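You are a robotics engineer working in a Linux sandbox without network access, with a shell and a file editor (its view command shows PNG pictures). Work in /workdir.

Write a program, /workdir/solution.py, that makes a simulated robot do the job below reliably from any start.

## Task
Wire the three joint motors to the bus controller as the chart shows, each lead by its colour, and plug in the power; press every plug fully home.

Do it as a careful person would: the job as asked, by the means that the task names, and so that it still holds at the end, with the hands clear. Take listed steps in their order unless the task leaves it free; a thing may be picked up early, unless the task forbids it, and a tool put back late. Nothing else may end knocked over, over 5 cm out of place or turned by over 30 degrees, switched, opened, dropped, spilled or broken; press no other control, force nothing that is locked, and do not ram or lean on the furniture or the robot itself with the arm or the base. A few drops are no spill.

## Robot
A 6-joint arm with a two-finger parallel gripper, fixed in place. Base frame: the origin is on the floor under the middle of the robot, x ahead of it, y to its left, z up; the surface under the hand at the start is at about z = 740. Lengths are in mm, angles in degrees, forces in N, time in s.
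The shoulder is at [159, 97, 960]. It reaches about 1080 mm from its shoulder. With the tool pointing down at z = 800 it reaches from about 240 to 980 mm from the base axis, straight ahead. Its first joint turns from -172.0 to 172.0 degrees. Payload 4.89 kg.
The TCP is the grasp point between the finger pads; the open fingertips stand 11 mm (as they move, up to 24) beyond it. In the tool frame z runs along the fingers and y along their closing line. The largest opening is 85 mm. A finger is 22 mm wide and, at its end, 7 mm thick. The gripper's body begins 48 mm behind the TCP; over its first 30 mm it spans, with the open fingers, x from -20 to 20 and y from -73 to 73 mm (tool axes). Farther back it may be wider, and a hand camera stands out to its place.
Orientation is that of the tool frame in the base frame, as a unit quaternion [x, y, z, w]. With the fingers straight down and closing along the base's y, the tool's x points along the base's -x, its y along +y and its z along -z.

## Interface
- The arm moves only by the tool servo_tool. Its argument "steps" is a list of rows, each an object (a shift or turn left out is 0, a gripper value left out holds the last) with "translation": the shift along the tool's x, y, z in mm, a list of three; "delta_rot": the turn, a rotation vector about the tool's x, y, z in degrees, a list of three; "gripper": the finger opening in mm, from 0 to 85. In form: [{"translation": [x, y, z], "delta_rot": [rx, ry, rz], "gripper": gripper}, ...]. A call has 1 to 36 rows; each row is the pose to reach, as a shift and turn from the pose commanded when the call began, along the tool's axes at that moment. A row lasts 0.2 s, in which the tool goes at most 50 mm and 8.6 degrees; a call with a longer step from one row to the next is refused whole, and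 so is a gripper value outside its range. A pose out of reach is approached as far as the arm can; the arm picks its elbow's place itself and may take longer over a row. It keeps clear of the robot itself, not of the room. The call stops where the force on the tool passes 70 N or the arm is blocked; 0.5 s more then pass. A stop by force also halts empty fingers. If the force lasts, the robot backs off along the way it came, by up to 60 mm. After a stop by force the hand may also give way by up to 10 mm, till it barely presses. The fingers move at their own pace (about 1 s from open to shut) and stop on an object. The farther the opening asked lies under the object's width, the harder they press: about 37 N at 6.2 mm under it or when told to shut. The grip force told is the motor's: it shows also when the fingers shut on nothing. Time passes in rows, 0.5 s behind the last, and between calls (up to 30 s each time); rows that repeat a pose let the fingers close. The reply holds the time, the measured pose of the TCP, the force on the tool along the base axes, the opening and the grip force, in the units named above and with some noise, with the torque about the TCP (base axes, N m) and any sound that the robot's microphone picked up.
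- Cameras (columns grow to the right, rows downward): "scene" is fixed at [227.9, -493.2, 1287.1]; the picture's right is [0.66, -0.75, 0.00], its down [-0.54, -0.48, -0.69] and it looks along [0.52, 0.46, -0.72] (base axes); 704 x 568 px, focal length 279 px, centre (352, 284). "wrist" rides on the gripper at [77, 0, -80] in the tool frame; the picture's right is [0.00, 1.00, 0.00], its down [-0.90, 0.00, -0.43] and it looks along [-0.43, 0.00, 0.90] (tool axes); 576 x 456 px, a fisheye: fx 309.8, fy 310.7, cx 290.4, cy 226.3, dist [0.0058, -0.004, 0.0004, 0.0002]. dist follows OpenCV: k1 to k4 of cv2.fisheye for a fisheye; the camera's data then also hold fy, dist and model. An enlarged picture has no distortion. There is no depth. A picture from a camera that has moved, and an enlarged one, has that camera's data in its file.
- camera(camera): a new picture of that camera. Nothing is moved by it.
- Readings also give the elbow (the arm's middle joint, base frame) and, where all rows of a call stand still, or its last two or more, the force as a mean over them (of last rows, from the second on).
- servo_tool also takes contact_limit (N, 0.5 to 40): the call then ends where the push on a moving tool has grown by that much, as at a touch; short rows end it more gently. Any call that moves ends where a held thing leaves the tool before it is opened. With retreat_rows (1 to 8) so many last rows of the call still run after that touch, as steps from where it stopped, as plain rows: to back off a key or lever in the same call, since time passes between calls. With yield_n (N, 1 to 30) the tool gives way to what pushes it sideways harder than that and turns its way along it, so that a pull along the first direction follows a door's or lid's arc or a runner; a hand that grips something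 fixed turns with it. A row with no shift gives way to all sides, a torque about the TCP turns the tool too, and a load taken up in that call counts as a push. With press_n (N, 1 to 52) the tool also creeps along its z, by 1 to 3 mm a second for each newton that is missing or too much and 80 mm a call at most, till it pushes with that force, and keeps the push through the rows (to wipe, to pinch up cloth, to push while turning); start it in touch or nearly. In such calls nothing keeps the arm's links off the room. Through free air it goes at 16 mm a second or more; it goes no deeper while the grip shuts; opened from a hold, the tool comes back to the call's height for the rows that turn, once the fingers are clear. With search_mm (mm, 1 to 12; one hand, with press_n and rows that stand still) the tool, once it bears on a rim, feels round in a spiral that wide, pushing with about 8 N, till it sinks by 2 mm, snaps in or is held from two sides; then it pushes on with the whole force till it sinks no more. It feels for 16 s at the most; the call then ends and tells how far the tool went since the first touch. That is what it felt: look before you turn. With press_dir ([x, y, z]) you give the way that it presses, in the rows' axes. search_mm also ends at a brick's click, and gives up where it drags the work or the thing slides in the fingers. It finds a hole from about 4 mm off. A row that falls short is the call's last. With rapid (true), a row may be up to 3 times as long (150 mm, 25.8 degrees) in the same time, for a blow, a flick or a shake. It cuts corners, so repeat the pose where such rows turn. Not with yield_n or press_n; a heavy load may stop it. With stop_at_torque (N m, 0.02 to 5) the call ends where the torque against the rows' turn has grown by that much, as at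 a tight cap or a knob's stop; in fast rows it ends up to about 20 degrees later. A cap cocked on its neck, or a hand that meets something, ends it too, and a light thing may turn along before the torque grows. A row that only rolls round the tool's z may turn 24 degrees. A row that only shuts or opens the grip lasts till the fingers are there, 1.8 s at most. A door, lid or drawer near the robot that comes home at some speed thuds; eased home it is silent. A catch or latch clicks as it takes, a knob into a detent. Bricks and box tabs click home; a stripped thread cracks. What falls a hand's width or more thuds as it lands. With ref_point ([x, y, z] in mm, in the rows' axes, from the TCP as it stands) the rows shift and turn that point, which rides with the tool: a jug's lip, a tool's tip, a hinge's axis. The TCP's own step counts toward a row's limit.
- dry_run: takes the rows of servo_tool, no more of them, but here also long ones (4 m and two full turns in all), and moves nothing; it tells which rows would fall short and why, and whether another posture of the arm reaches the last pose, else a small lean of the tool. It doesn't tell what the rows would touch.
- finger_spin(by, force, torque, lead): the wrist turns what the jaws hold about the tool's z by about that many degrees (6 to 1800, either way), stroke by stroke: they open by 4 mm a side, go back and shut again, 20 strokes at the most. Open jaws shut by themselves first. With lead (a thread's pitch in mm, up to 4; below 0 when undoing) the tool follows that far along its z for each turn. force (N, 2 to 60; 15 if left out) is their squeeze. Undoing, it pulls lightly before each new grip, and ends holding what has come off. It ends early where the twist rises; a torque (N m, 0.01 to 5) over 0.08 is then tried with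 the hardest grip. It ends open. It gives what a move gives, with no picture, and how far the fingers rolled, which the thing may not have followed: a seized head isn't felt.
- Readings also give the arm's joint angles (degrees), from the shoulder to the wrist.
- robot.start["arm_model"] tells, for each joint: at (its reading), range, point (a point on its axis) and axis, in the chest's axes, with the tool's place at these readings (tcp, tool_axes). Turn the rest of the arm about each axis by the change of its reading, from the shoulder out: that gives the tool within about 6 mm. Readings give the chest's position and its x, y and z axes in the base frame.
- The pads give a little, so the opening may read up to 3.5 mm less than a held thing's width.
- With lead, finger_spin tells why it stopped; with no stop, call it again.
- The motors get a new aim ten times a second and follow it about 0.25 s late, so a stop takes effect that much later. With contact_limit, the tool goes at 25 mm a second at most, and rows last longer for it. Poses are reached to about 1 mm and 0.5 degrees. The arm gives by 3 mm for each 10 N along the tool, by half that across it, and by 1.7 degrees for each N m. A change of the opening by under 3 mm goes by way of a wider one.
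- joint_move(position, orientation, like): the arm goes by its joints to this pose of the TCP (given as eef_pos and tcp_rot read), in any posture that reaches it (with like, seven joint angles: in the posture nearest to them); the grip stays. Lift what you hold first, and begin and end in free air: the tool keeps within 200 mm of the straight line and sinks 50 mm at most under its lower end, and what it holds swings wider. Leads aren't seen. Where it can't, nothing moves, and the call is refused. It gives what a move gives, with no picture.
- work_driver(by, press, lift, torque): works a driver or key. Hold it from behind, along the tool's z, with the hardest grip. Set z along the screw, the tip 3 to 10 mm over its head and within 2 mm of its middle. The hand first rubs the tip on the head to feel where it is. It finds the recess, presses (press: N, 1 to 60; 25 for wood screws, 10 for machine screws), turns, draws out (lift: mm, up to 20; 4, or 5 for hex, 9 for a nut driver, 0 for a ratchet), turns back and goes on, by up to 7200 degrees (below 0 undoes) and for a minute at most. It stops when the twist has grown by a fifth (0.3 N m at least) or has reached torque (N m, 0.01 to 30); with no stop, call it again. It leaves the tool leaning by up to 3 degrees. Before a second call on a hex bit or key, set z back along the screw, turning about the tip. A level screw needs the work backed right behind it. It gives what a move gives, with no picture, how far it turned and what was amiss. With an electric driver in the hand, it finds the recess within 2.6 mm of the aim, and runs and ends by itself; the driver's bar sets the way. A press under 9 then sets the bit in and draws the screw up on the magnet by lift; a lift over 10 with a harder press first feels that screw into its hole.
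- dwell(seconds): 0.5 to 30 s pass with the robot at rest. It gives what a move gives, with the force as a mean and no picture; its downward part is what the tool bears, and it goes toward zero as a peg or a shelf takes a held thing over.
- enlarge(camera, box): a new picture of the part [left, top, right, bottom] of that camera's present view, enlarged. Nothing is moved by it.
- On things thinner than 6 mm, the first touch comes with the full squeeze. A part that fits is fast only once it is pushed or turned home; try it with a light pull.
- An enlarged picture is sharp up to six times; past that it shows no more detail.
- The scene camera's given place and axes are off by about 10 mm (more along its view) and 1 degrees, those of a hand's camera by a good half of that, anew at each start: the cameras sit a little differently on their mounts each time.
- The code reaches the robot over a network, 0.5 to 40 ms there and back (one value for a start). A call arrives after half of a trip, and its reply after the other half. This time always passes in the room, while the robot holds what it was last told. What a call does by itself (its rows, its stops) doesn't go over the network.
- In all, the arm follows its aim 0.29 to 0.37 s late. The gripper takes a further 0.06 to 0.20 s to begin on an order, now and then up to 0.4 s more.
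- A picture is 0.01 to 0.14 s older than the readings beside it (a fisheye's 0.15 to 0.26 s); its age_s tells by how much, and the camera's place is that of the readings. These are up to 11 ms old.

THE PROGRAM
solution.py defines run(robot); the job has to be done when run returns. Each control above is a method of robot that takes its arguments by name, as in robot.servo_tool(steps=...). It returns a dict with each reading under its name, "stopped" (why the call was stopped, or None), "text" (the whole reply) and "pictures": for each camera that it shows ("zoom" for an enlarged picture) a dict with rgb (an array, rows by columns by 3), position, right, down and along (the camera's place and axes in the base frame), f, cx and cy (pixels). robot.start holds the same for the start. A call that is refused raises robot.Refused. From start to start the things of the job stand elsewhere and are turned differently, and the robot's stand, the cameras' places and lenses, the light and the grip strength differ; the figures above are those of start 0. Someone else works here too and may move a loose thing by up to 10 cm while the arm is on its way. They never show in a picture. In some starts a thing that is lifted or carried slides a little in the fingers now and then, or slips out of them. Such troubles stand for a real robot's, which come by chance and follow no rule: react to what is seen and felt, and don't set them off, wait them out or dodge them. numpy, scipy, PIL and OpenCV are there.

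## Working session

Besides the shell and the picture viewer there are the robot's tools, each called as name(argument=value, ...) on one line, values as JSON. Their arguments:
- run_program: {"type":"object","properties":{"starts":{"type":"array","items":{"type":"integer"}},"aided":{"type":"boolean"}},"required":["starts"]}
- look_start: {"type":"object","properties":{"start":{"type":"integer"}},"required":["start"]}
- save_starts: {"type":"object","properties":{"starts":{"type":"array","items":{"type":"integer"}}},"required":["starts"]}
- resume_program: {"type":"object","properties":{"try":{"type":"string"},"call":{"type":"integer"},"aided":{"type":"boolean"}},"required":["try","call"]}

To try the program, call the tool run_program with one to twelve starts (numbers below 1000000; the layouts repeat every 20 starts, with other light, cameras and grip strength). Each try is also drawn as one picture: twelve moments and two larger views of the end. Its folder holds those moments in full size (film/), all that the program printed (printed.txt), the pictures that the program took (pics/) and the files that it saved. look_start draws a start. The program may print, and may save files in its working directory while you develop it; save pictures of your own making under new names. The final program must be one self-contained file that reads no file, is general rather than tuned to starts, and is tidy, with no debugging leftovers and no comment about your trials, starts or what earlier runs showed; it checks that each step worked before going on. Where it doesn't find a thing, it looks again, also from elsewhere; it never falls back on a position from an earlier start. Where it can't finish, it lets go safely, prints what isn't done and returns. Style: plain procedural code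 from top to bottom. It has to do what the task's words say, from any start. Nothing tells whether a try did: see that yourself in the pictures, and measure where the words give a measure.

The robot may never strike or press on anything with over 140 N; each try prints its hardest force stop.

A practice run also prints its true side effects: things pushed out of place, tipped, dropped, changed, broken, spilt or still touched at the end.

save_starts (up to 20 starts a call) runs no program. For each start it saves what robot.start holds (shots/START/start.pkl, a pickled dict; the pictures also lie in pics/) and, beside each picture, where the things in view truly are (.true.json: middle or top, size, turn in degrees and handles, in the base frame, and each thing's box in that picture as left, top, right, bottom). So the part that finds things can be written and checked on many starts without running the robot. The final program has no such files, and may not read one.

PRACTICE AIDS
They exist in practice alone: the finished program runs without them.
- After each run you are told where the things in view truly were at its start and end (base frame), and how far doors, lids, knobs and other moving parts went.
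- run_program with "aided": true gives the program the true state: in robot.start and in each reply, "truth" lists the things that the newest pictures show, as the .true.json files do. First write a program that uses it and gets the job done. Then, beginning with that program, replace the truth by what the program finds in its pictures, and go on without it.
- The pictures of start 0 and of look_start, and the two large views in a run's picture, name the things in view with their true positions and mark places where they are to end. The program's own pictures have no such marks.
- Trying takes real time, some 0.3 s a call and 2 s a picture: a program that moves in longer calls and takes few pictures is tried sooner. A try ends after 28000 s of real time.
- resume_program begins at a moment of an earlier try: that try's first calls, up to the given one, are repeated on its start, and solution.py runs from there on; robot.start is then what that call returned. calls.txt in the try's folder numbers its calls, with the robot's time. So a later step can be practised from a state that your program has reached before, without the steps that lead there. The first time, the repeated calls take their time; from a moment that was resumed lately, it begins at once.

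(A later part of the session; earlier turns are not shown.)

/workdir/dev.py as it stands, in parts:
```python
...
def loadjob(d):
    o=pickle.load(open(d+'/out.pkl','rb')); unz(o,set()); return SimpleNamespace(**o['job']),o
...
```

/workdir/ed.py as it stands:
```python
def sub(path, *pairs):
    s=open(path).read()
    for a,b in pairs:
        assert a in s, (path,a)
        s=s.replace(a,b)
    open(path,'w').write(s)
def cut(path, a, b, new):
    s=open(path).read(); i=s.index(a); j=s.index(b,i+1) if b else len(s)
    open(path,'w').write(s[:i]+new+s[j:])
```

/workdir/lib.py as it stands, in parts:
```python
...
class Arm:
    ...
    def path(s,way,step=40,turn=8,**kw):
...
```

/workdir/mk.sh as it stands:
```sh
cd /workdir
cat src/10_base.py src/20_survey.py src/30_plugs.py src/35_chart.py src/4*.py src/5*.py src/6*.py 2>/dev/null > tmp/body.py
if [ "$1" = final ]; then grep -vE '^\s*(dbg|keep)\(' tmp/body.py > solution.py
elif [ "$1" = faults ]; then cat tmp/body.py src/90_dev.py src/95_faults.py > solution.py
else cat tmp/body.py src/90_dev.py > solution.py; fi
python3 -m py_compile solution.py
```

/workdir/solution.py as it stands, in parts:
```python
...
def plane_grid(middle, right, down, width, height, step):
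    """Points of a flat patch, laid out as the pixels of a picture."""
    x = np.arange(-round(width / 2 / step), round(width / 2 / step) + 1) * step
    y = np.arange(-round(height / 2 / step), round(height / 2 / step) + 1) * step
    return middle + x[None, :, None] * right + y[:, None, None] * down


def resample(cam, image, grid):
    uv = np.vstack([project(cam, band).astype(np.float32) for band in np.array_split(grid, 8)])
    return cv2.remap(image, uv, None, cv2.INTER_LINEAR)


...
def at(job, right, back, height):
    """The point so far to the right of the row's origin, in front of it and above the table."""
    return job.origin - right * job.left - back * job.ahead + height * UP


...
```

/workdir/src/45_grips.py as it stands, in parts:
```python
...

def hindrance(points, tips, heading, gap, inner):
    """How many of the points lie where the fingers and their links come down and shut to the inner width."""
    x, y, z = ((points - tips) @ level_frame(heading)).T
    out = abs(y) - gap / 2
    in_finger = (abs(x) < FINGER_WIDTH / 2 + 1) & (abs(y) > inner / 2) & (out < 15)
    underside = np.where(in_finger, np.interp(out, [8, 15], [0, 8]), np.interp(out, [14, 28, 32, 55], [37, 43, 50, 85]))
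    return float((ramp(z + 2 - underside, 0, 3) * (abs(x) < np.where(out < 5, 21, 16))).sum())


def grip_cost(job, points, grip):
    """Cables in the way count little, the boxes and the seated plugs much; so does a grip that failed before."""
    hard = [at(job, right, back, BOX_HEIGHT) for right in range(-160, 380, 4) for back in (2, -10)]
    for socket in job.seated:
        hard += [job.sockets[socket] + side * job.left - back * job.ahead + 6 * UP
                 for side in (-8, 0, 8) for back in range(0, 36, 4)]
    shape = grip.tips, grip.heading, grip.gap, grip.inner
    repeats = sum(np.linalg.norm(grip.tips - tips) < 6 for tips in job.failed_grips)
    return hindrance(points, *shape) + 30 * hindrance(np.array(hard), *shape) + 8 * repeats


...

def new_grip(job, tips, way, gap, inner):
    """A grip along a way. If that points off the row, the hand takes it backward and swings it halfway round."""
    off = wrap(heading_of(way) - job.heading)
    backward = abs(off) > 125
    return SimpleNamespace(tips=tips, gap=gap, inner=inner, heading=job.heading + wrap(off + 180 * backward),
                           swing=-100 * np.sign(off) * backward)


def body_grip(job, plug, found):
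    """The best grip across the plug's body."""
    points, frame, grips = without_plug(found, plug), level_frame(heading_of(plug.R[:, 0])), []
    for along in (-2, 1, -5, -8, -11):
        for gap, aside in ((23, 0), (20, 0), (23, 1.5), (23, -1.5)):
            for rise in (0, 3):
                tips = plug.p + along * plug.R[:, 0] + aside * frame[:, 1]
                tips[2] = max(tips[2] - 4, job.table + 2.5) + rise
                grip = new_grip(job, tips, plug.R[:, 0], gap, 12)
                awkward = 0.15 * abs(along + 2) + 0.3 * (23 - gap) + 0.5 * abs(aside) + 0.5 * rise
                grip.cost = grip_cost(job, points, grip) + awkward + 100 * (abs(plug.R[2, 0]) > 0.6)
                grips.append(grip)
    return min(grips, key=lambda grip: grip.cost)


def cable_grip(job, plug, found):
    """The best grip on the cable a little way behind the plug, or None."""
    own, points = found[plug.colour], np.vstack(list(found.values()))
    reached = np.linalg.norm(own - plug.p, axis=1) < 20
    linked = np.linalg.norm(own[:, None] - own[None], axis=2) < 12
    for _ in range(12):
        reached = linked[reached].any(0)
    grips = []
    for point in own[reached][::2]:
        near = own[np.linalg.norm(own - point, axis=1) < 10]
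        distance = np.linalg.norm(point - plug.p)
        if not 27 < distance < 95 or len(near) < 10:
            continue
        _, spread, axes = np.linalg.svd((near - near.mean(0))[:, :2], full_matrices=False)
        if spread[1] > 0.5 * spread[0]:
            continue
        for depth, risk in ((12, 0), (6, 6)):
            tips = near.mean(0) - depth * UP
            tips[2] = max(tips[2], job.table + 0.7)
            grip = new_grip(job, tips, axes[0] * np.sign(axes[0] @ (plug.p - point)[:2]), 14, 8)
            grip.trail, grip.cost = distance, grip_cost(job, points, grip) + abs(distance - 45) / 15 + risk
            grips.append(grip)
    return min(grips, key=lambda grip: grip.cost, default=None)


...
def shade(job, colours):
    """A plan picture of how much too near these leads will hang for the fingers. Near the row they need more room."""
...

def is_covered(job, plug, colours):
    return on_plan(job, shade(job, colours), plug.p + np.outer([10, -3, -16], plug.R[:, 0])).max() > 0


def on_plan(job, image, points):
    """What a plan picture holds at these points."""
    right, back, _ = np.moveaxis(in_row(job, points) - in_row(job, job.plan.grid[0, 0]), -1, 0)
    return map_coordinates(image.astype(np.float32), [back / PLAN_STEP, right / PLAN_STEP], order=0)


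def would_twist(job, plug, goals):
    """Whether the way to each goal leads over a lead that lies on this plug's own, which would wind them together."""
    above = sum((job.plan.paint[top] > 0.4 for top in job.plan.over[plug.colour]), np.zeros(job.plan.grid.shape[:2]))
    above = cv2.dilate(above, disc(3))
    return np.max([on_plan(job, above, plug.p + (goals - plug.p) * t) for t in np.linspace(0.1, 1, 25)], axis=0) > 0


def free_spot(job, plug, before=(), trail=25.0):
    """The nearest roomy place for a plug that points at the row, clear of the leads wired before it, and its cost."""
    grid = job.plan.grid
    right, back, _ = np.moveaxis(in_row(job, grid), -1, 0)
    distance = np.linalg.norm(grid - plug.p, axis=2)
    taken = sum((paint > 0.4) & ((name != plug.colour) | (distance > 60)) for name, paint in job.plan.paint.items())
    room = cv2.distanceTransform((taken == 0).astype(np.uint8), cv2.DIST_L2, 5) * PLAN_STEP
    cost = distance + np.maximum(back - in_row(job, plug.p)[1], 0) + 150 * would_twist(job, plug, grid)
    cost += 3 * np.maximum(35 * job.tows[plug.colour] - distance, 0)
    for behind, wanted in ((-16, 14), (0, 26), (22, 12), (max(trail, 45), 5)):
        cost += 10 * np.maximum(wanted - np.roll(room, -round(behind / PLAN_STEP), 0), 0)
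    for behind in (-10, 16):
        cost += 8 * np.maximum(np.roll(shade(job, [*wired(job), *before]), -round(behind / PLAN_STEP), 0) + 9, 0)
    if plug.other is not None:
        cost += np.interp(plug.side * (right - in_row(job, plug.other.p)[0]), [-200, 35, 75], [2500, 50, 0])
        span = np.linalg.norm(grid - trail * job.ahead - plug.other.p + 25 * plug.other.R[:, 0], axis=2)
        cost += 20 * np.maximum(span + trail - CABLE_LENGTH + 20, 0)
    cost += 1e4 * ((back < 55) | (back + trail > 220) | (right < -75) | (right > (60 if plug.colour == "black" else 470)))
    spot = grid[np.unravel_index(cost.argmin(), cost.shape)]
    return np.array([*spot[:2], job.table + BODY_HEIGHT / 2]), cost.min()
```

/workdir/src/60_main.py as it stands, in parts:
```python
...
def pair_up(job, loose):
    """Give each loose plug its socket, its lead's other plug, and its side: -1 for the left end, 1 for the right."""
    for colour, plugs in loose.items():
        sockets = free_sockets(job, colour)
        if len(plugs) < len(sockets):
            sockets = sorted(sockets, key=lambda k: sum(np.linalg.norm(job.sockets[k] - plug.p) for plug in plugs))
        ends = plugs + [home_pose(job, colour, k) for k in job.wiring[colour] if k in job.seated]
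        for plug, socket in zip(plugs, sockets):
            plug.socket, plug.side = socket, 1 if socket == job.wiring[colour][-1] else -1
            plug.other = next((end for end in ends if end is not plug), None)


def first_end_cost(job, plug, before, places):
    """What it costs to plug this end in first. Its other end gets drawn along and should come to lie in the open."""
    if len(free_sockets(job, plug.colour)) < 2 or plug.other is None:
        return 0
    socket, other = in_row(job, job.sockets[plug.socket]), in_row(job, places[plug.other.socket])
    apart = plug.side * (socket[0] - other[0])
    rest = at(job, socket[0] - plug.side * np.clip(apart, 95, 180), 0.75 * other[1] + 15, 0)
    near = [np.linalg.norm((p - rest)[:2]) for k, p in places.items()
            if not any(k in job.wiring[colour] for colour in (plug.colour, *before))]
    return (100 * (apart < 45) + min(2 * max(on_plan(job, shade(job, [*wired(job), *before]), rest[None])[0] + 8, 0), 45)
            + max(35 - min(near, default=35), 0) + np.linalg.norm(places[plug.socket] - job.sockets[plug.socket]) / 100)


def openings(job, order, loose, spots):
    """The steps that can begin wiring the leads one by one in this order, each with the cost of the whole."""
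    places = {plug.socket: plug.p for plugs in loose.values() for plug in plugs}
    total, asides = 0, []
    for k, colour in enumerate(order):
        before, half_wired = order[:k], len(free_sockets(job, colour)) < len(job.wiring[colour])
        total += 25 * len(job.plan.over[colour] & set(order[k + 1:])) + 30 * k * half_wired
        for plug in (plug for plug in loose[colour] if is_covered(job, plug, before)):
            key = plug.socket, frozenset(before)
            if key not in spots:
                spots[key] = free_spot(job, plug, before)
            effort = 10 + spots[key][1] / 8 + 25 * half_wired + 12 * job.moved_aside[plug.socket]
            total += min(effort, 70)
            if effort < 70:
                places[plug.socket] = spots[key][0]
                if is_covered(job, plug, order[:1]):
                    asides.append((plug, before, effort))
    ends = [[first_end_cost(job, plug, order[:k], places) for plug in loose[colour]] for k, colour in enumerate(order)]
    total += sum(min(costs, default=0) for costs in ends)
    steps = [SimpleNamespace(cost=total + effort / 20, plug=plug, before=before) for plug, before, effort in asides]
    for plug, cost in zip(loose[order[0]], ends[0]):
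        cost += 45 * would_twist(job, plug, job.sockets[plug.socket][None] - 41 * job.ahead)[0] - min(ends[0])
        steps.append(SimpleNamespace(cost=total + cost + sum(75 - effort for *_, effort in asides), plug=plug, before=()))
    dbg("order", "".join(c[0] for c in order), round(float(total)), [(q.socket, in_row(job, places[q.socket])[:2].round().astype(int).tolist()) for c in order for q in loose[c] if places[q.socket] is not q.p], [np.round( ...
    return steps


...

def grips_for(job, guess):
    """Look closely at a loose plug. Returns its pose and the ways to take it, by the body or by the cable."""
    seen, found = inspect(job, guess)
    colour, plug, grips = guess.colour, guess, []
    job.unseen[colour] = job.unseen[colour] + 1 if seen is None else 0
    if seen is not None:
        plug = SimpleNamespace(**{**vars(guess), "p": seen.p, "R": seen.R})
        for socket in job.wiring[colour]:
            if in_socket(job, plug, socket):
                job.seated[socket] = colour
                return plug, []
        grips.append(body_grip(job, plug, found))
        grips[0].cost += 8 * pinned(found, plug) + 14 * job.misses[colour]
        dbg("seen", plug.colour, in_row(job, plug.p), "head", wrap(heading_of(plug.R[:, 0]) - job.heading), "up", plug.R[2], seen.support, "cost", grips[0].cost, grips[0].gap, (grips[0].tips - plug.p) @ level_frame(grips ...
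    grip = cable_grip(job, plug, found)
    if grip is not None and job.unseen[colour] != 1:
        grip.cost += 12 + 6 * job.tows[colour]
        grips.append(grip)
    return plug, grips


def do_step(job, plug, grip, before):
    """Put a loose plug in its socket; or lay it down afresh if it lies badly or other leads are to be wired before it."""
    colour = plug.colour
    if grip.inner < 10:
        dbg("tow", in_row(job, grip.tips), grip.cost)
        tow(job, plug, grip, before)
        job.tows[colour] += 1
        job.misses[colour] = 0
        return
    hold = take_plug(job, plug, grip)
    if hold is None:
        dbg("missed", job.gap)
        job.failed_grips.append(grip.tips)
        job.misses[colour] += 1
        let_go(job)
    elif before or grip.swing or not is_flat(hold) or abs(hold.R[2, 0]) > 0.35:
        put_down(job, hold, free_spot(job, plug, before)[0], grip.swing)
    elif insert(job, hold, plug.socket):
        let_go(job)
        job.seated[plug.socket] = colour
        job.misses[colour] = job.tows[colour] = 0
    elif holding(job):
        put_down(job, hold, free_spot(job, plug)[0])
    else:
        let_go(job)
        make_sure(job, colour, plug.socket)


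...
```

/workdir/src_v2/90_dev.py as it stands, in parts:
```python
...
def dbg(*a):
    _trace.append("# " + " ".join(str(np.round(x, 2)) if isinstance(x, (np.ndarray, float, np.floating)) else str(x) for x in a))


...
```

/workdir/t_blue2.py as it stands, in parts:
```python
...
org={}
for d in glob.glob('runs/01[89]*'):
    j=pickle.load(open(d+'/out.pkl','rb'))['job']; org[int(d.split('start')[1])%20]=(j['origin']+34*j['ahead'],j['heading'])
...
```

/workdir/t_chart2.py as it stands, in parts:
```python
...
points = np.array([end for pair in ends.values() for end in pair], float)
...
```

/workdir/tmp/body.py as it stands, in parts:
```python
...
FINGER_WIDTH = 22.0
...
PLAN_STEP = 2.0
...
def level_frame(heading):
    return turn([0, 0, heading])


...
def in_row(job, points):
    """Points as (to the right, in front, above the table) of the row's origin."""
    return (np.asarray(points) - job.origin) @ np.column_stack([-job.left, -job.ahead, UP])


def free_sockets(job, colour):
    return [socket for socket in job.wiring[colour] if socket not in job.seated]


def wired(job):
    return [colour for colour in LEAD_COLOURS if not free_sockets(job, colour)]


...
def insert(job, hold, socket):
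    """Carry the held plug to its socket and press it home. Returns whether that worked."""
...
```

View /workdir/tmp/a.png

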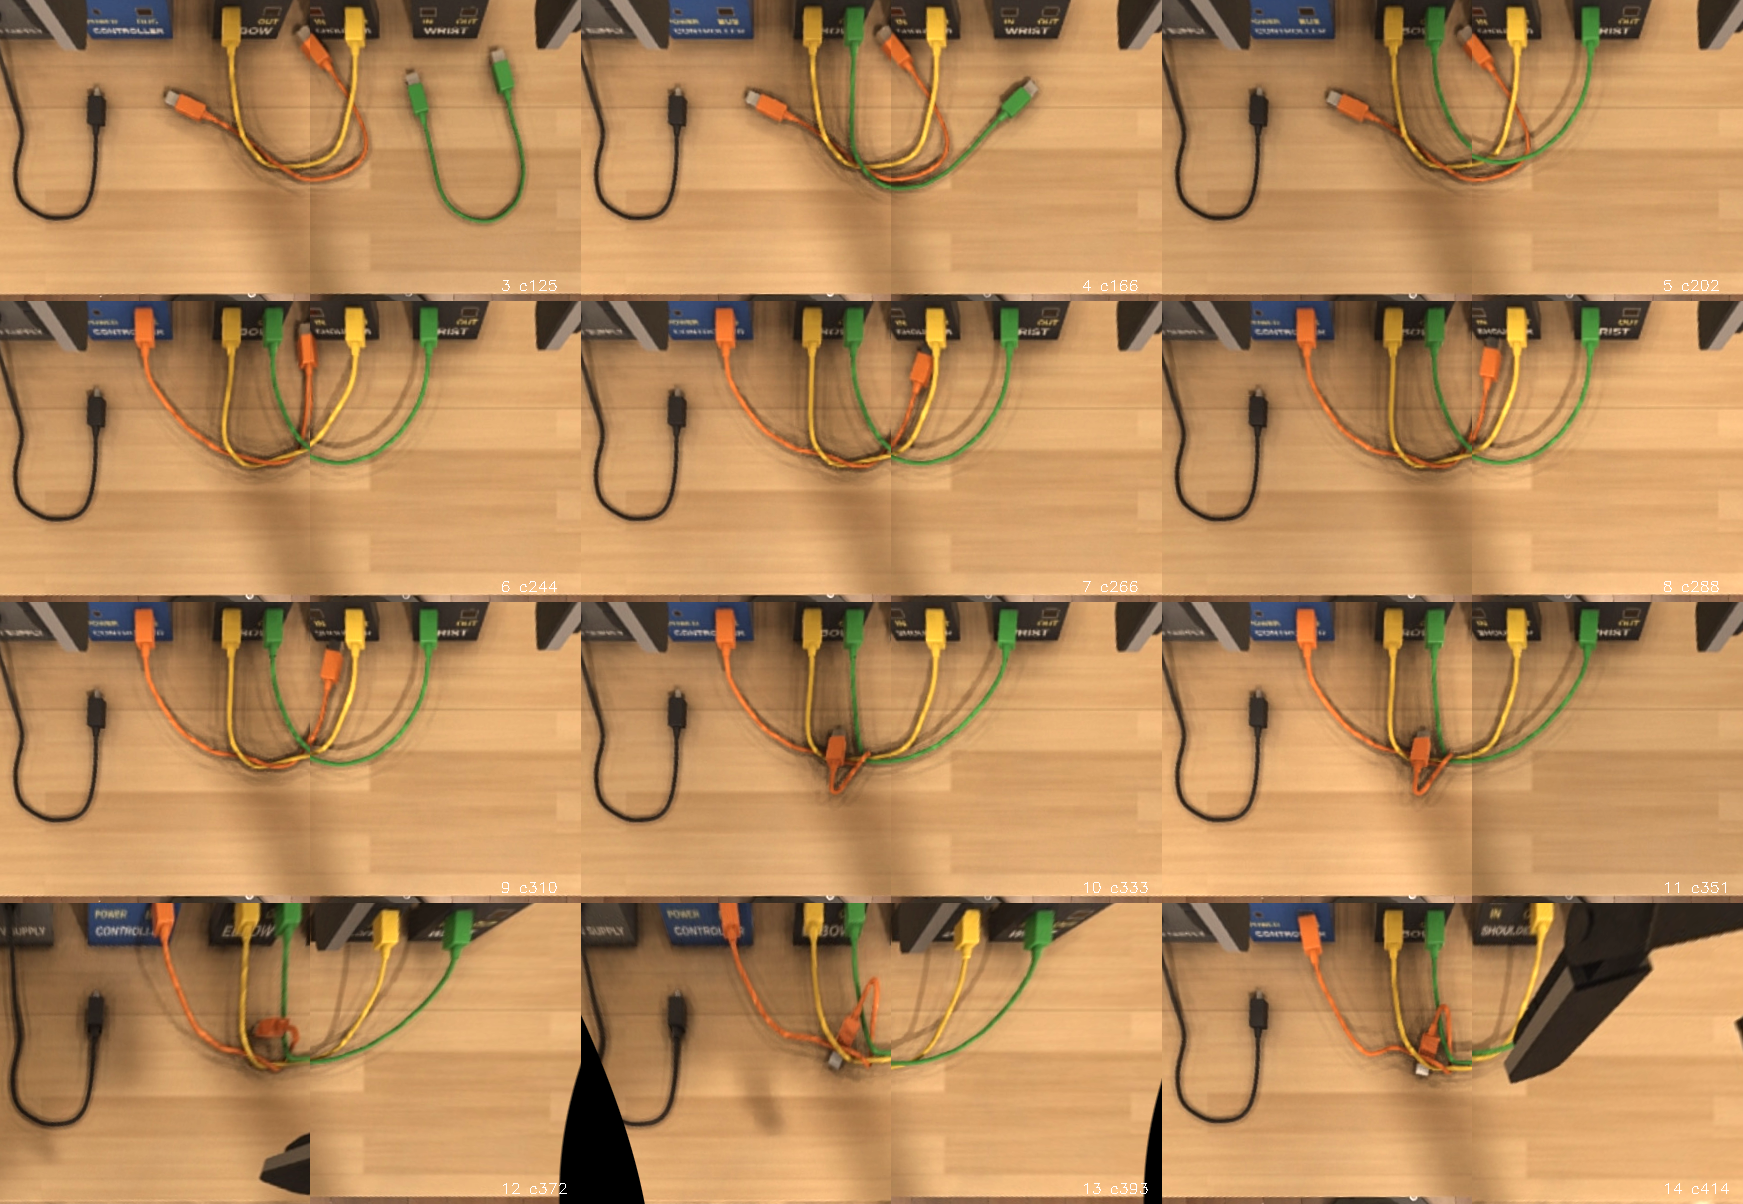

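```bash
cd /workdir && for d in 014_start21 017_start141 014_start36 017_start156 013_start9 017_start149 013_start10 017_start150; do echo "== $d: $(grep -E '^# (do|step|go|plan|tow |put|missed|pick|seen)' runs/$d/trace.txt | grep -E '^# (tow \[|put|missed|seen)' | sed 's/^# //; s/head.*//; s/orange/o/; s/yellow/y/; s/green/g/; s/black/b/; s/seen //' | sed -E 's/\.[0-9]*//g; s/ +/ /g; s/\[ /[/; s/ [0-9]+ ?\]/]/' | tr '\n' ' ' | cut -c1-330)"; done; cat > tmp/m.py <<'E'
import solution as S, dev, numpy as np, cv2, glob
from solution import *
ims={}
for d in glob.glob('runs/01[89]*'):
    k=int(d.split('start')[1])%20
    if k not in (0,1,3,4,5,7,9,10,11,14,16,17): continue
    job,o=dev.loadjob(d); l=[l for l in o['log'] if l[1]=='over'][0]
    grid=plane_grid(at(job,130,135,4),-job.left,-job.ahead,440,260,1.0)
    A,B=[resample(c,c.rgb,grid) for c in l[2][:2]]
    im=B.copy(); im[:,310:]=A[:,310:]
    im=np.clip(im[:,:,::-1]*(200/np.median(im[...,0])),0,255).astype(np.uint8).copy()
    cv2.putText(im,str(k),(5,250),0,0.7,(0,0,0),2); ims[k]=im
ims=[ims[k] for k in sorted(ims)]
cv2.imwrite('tmp/a.png',np.vstack([np.hstack(ims[i:i+4]) for i in range(0,12,4)]))
E
PYTHONPATH=. python3 tmp/m.py
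```

```text
== 014_start21: y [142 89]  o [14 71]  o [105 43]  y [83 55]  g [287 63]  g [303 67]  b [-34 74]  
== 017_start141: y [143 89]  o [15 71]  o [105 44]  y [84 56]  g [287 63]  g [305 66]  b [-34 74]  
== 014_start36: y [218 106]  g [293 61]  g [299 76]  o [84 87]  y [105 85]  tow [128 130] 13 o [56 52]  missed 22 o [56 52]  tow [111 125] 27 o [102 62]  y [46 73]  o [26 106]  b [-39 61]  
== 017_start156: y [218 106]  g [293 61]  g [303 74]  o [84 87]  y [108 85]  tow [122 125] 28 o [59 86]  tow [115 121] 23 y [57 106]  put at [54 98] -0 o [-22 104]  y [64 86]  put at [62 56] -0 o [110 32]  tow [112 81] 12 o [193 77]  y [68 53]  b [-39 60]  
== 013_start9: g [274 48]  y [125 106]  put at [116 106] g [190 73]  o [76 83]  put at [86 68] y [115 106]  o [-7 80]  y [54 79]  put at [64 56] o [111 26]  tow [110 113] 21 o [81 80]  y [74 41]  b [-47 72]  
== 017_start149: g [274 48]  y [125 106]  put at [118 110] 0 g [190 73]  o [76 83]  put at [96 70] 0 y [116 109]  o [-8 79]  y [54 80]  put at [68 58] -0 o [120 31]  y [77 49]  o [123 26]  tow [117 111] 27 o [123 27]  tow [116 111] 37 o [123 27]  tow [116 111] 46 o [124 26]  tow [116 112] 50 o [125 27]  tow [116 113] 51 o [131 101]  g [277 26]  
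== 013_start10: g [295 135]  y [135 118]  g [194 98]  o [96 57]  put at [48 56] y [46 117]  tow [102 140] 13 y [89 110]  o [48 54]  o [28 63]  b [-49 69]  
== 017_start150: g [296 135]  y [135 118]  g [194 99]  y [67 112]  put at [56 106] -0 o [99 56]  tow [103 108] 28 o [101 56]  tow [103 102] 35 o [101 56]  tow [103 101] 39 o [102 55]  y [88 72]  tow [105 106] 45 o [103 55]  y [89 71]  tow [105 109] 49 o [9 64]  o [117 55]  tow [105 98] 12 o [94 66]  y [159 83]  tow [197 149] 14 y [153 155]  put Traceback (most recent call last):
  File "/workdir/tmp/m.py", line 1, in <module>
    import solution as S, dev, numpy as np, cv2, glob
  File "/workdir/solution.py", line 10, in <module>
    import cv2
ModuleNotFoundError: No module named 'cv2'
```

View /workdir/tmp/a.png

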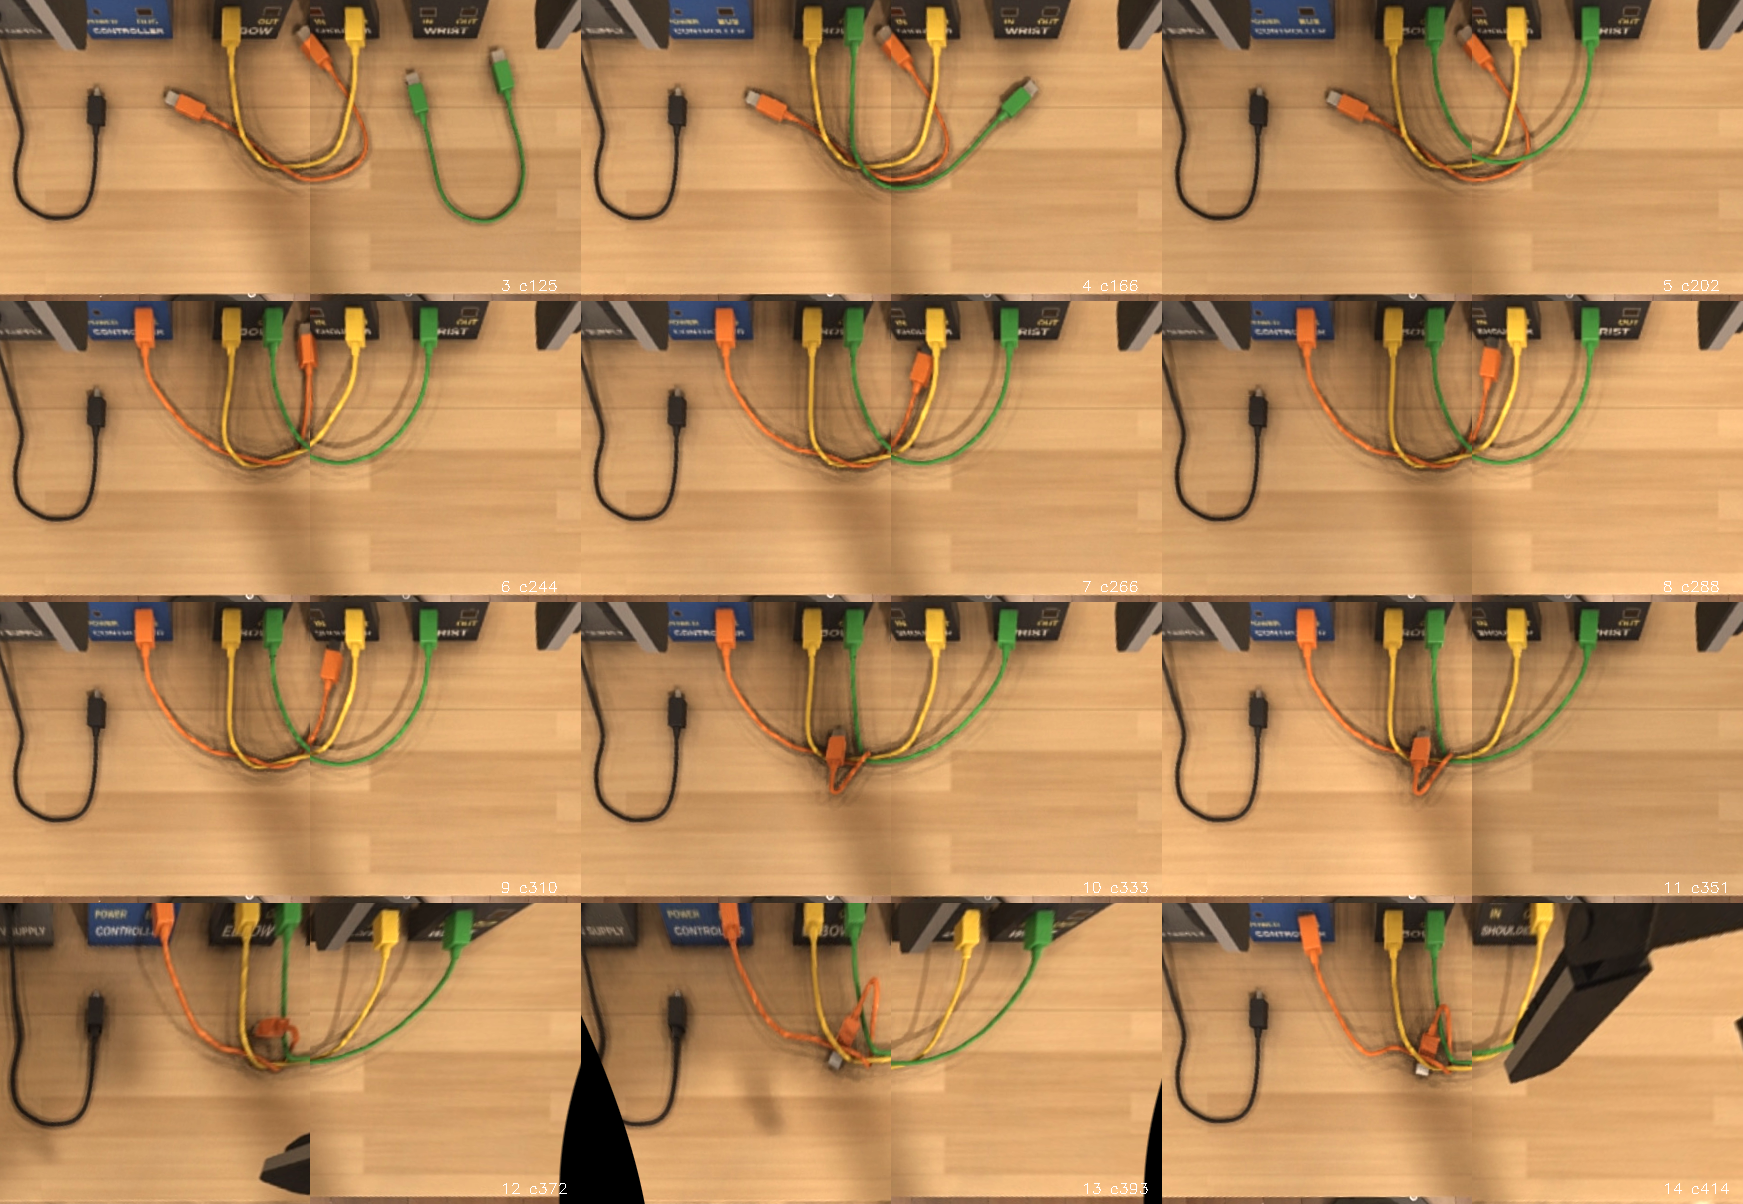

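```bash
cd /workdir && cp tmp/m.py t_m.py && python3 t_m.py && echo ok
```

```text
ok
```

View /workdir/tmp/a.png

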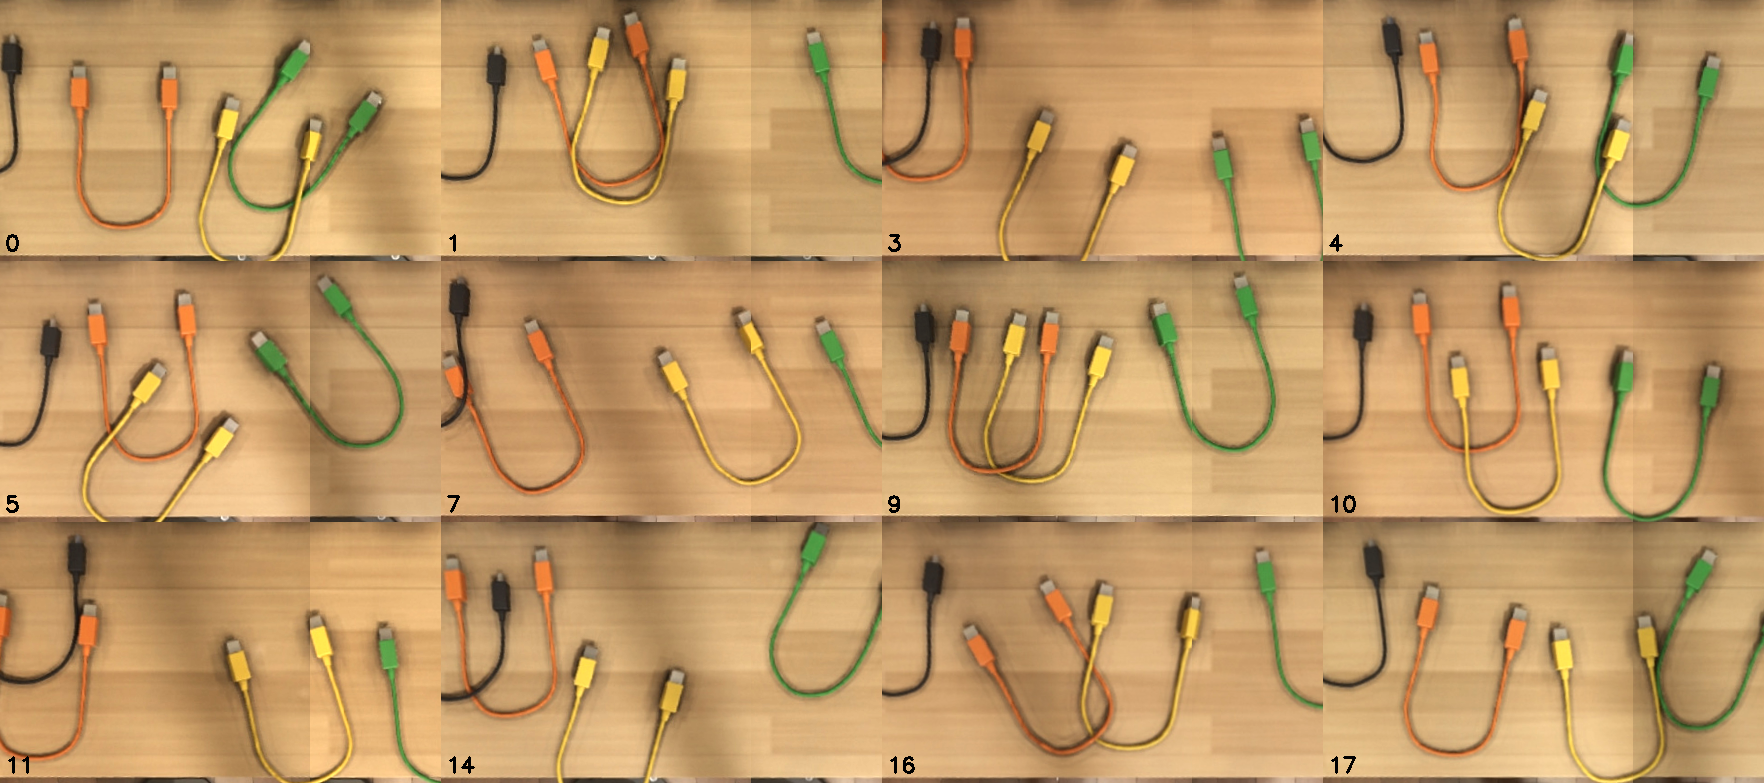

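```bash
cd /workdir && cp -r src src_v3 && cat > tmp/e.py <<'E'
from ed import *
sub('src/45_grips.py',
('''def hindrance(points, tips, heading, gap, inner):
    """How many of the points lie where the fingers and their links come down and shut to the inner width."""
    x, y, z = ((points - tips) @ level_frame(heading)).T
    out = abs(y) - gap / 2
    in_finger = (abs(x) < FINGER_WIDTH / 2 + 1) & (abs(y) > inner / 2) & (out < 15)
''','''def hindrance(points, grip):
    """How many of the points lie where the fingers and their links come down, or would be caught between them."""
    x, y, z = ((points - grip.tips) @ level_frame(grip.heading)).T
    out = abs(y) - grip.gap / 2
    in_finger = (abs(x) < FINGER_WIDTH / 2 + 1) & (out < 15)
'''),
('''    shape = grip.tips, grip.heading, grip.gap, grip.inner
''',''),
('hindrance(points, *shape) + 30 * hindrance(np.array(hard), *shape)','hindrance(points, grip) + 30 * hindrance(np.array(hard), grip)'),
('''def new_grip(job, tips, way, gap, inner):
    """A grip along a way. If that points off the row, the hand takes it backward and swings it halfway round."""
''','''def new_grip(job, tips, way, gap, trail=0.0):
    """A grip on the plug, or on its cable a trail behind it. One that points off the row is taken backward."""
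'''),
('gap=gap, inner=inner,','gap=gap, trail=trail,'),
('plug.R[:, 0], gap, 12)','plug.R[:, 0], gap)'),
('''    own, points = found[plug.colour], np.vstack(list(found.values()))
''','''    own, others = found[plug.colour], np.vstack([points for name, points in found.items() if name != plug.colour])
'''),
('''[:2]), 14, 8)
            grip.trail, grip.cost = distance, grip_cost(job, points, grip) + abs(distance - 45) / 15 + risk
''','''[:2]), 14, distance)
            beside = own[abs((own - tips) @ level_frame(grip.heading)[:, 1]) > 4]
            grip.cost = grip_cost(job, np.vstack([others, beside]), grip) + abs(distance - 45) / 15 + risk
            grip.cost += hindrance(others, grip)
'''))
cut('src/45_grips.py','def is_covered','def free_spot','''def on_plan(job, image, points):
    """What a plan picture holds at these points."""
    right, back, _ = np.moveaxis(in_row(job, points) - in_row(job, job.plan.grid[0, 0]), -1, 0)
    return map_coordinates(image.astype(np.float32), [back / PLAN_STEP, right / PLAN_STEP], order=0)


def passes(job, start, goal, point):
    """Whether a plug that is carried from the start to the goal goes sideways past the point."""
    return ((start - point) @ job.left) * ((goal - point) @ job.left) < 0


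def blocks(job, colour, points, before):
    """Whether a lead under this one would be wound round it on the way to its sockets, with this one's plug there."""
    under = [k for other in before if colour in job.plan.over[other] for k in free_sockets(job, other)]
    return sum(passes(job, job.plan.ends[k], job.sockets[k], points) for k in under) > 0


def in_the_way(job, plug, before):
    """Whether a loose plug would come to lie under these leads or hinder their wiring."""
    covered = on_plan(job, shade(job, before), plug.p + np.outer([10, -3, -16], plug.R[:, 0])).max() > 0
    return covered or blocks(job, plug.colour, plug.p, before)


''')
sub('src/45_grips.py',('''    cost = distance + np.maximum(back - in_row(job, plug.p)[1], 0) + 150 * would_twist(job, plug, grid)
''','''    cost = distance + np.maximum(back - in_row(job, plug.p)[1], 0) + 300 * blocks(job, plug.colour, grid, before)
    for top in job.plan.over[plug.colour]:
        cost += 300 * sum(passes(job, plug.p, grid, job.plan.ends[k]) for k in job.wiring[top])
'''))
sub('src/60_main.py',
('''    for colour, plugs in loose.items():
        sockets = free_sockets(job, colour)
''','''    job.plan.ends = dict(enumerate(job.sockets))
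    for colour, plugs in loose.items():
        sockets = free_sockets(job, colour)
'''),
('''            plug.other = next((end for end in ends if end is not plug), None)
''','''            plug.other = next((end for end in ends if end is not plug), None)
            job.plan.ends[socket] = plug.p
'''),
('''    return (100 * (apart < 45) + min(2 * max(on_plan(job, shade(job, [*wired(job), *before]), rest[None])[0] + 8, 0), 45)
            + max(35 - min(near, default=35), 0) + np.linalg.norm(places[plug.socket] - job.sockets[plug.socket]) / 100)
''','''    covered = on_plan(job, shade(job, [*wired(job), *before]), rest[None])[0] + 8
    way = np.linalg.norm(places[plug.socket] - job.sockets[plug.socket])
    return 100 * (apart < 45) + 3 * np.clip(covered, 0, 30) + np.interp(min(near, default=60), [0, 35, 60], [40, 5, 0]) + way / 100
'''),
('if grip.inner < 10:','if grip.trail:'))
cut('src/60_main.py','def openings','def grips_for','''def openings(job, order, loose):
    """The steps that can begin wiring the leads one by one in this order, each with the cost of the whole."""
    places = {plug.socket: plug.p for plugs in loose.values() for plug in plugs}
    total, asides = 0, []
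    for k, colour in enumerate(order):
        before, half_wired = order[:k], len(free_sockets(job, colour)) < len(job.wiring[colour])
        linked = any(colour in job.plan.over[top] for top in job.plan.over[colour])
        covered = any(in_the_way(job, plug, wired(job)) for plug in loose[colour])
        total += 25 * len(job.plan.over[colour] & set(order[k + 1:])) + k * (30 * half_wired + 20 * covered)
        for plug in (plug for plug in loose[colour] if in_the_way(job, plug, before)):
            spot, cost = free_spot(job, plug, before)
            effort = 10 + cost / 8 + 25 * half_wired + 60 * linked + 12 * job.moved_aside[plug.socket]
            total += min(effort, 70)
            if effort < 70:
                places[plug.socket] = spot
                if in_the_way(job, plug, order[:1]):
                    asides.append((plug, before, effort))
    ends = [[first_end_cost(job, plug, order[:k], places) for plug in loose[colour]] for k, colour in enumerate(order)]
    total += sum(min(costs, default=0) for costs in ends)
    steps = [SimpleNamespace(cost=total + effort / 20, plug=plug, before=before) for plug, before, effort in asides]
    for plug, cost in zip(loose[order[0]], ends[0]):
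        skipped = sum(75 - effort for *_, effort in asides)
        steps.append(SimpleNamespace(cost=total + cost - min(ends[0]) + skipped, plug=plug, before=()))
    dbg("order", "".join(c[0] for c in order), round(float(total)), [(q.socket, in_row(job, places[q.socket])[:2].round().astype(int).tolist()) for c in order for q in loose[c] if places[q.socket] is not q.p], [np.round(e).astype(int).tolist() for e in ends])
    return steps


def next_steps(job, colours, loose):
    """What can be done now, cheapest first: a plug into its socket, or aside from the leads to be wired before it."""
    pair_up(job, loose)
    last = () if "black" in colours else ("black",)
    steps = [step for order in permutations(colours) for step in openings(job, order + last, loose)]
    steps.sort(key=lambda step: step.cost)
    dbg("steps", [(s.plug.colour[0] + "LR"[s.plug.side > 0] + (" aside" if s.before else ""), round(float(s.cost))) for s in steps[:5]])
    return steps


''')
E
python3 -c "import sys; sys.path.insert(0,'.'); exec(open('tmp/e.py').read())" && sh mk.sh && cat t_plan.py
```

```text
import solution as S, dev, numpy as np, cv2, pickle, sys, time
from solution import *
store=pickle.load(open('tmp/first.pkl','rb'))
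N=int(sys.argv[1]) if len(sys.argv)>1 else 2
for k in (map(int,sys.argv[2:]) if len(sys.argv)>2 else range(20)):
    j,l=store[k]; dev.unz(l,set()); job=SimpleNamespace(**j); job.seated={}; job.shades={}; job.moved_aside=Counter(); job.tows=Counter()
    cams=list(l[2]); it=iter(cams+cams[-1:]*5)
    S.place_camera=lambda *a,**k:None; S.look=lambda job:next(it)
    S._trace.clear(); loose=look_over(job,LEAD_COLOURS); t=time.time()
    steps=next_steps(job,list(LEAD_COLOURS),loose)
    orders=sorted([t[8:] for t in S._trace if t.startswith('# order')],key=lambda t:int(t.split()[1]))
    print(k,''.join(f"{t[0]}/{c[0]} " for c,v in job.plan.over.items() for t in v),' | '.join(orders[:N]).replace(', ',',').replace(',[0]]',']').replace('b ',' '))
```

```bash
cd /workdir; ls; wc -l src/*; cat mk.sh
```

```text
__pycache__
cal0.py
cal1.py
cal2.py
dev.py
dev_collect.py
dev_x.py
ed.py
explore1.py
explore2.py
explore3.py
explore4.py
lg.sh
lib.py
mk.sh
mont.py
pics
runs
shots
show.py
sm.sh
solution.py
src
src_v2
src_v3
start0
t_all.py
t_blue.py
t_blue2.py
t_cast.py
t_chart.py
t_chart2.py
t_dims.py
t_fit.py
t_hold.py
t_hold2.py
t_hold3.py
t_hold4.py
t_lay.py
t_loop.py
t_loose.py
t_m.py
t_moves.py
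t_plan.py
t_sock.py
tmp
  235 src/10_base.py
  170 src/20_survey.py
  140 src/30_plugs.py
   62 src/35_chart.py
  165 src/40_loose.py
  164 src/45_grips.py
  218 src/50_work.py
  182 src/60_main.py
   94 src/90_dev.py
   57 src/95_faults.py
 1487 total
cd /workdir
cat src/10_base.py src/20_survey.py src/30_plugs.py src/35_chart.py src/4*.py src/5*.py src/6*.py 2>/dev/null > tmp/body.py
if [ "$1" = final ]; then grep -vE '^\s*(dbg|keep)\(' tmp/body.py > solution.py
elif [ "$1" = faults ]; then cat tmp/body.py src/90_dev.py src/95_faults.py > solution.py
else cat tmp/body.py src/90_dev.py > solution.py; fi
python3 -m py_compile solution.py
```

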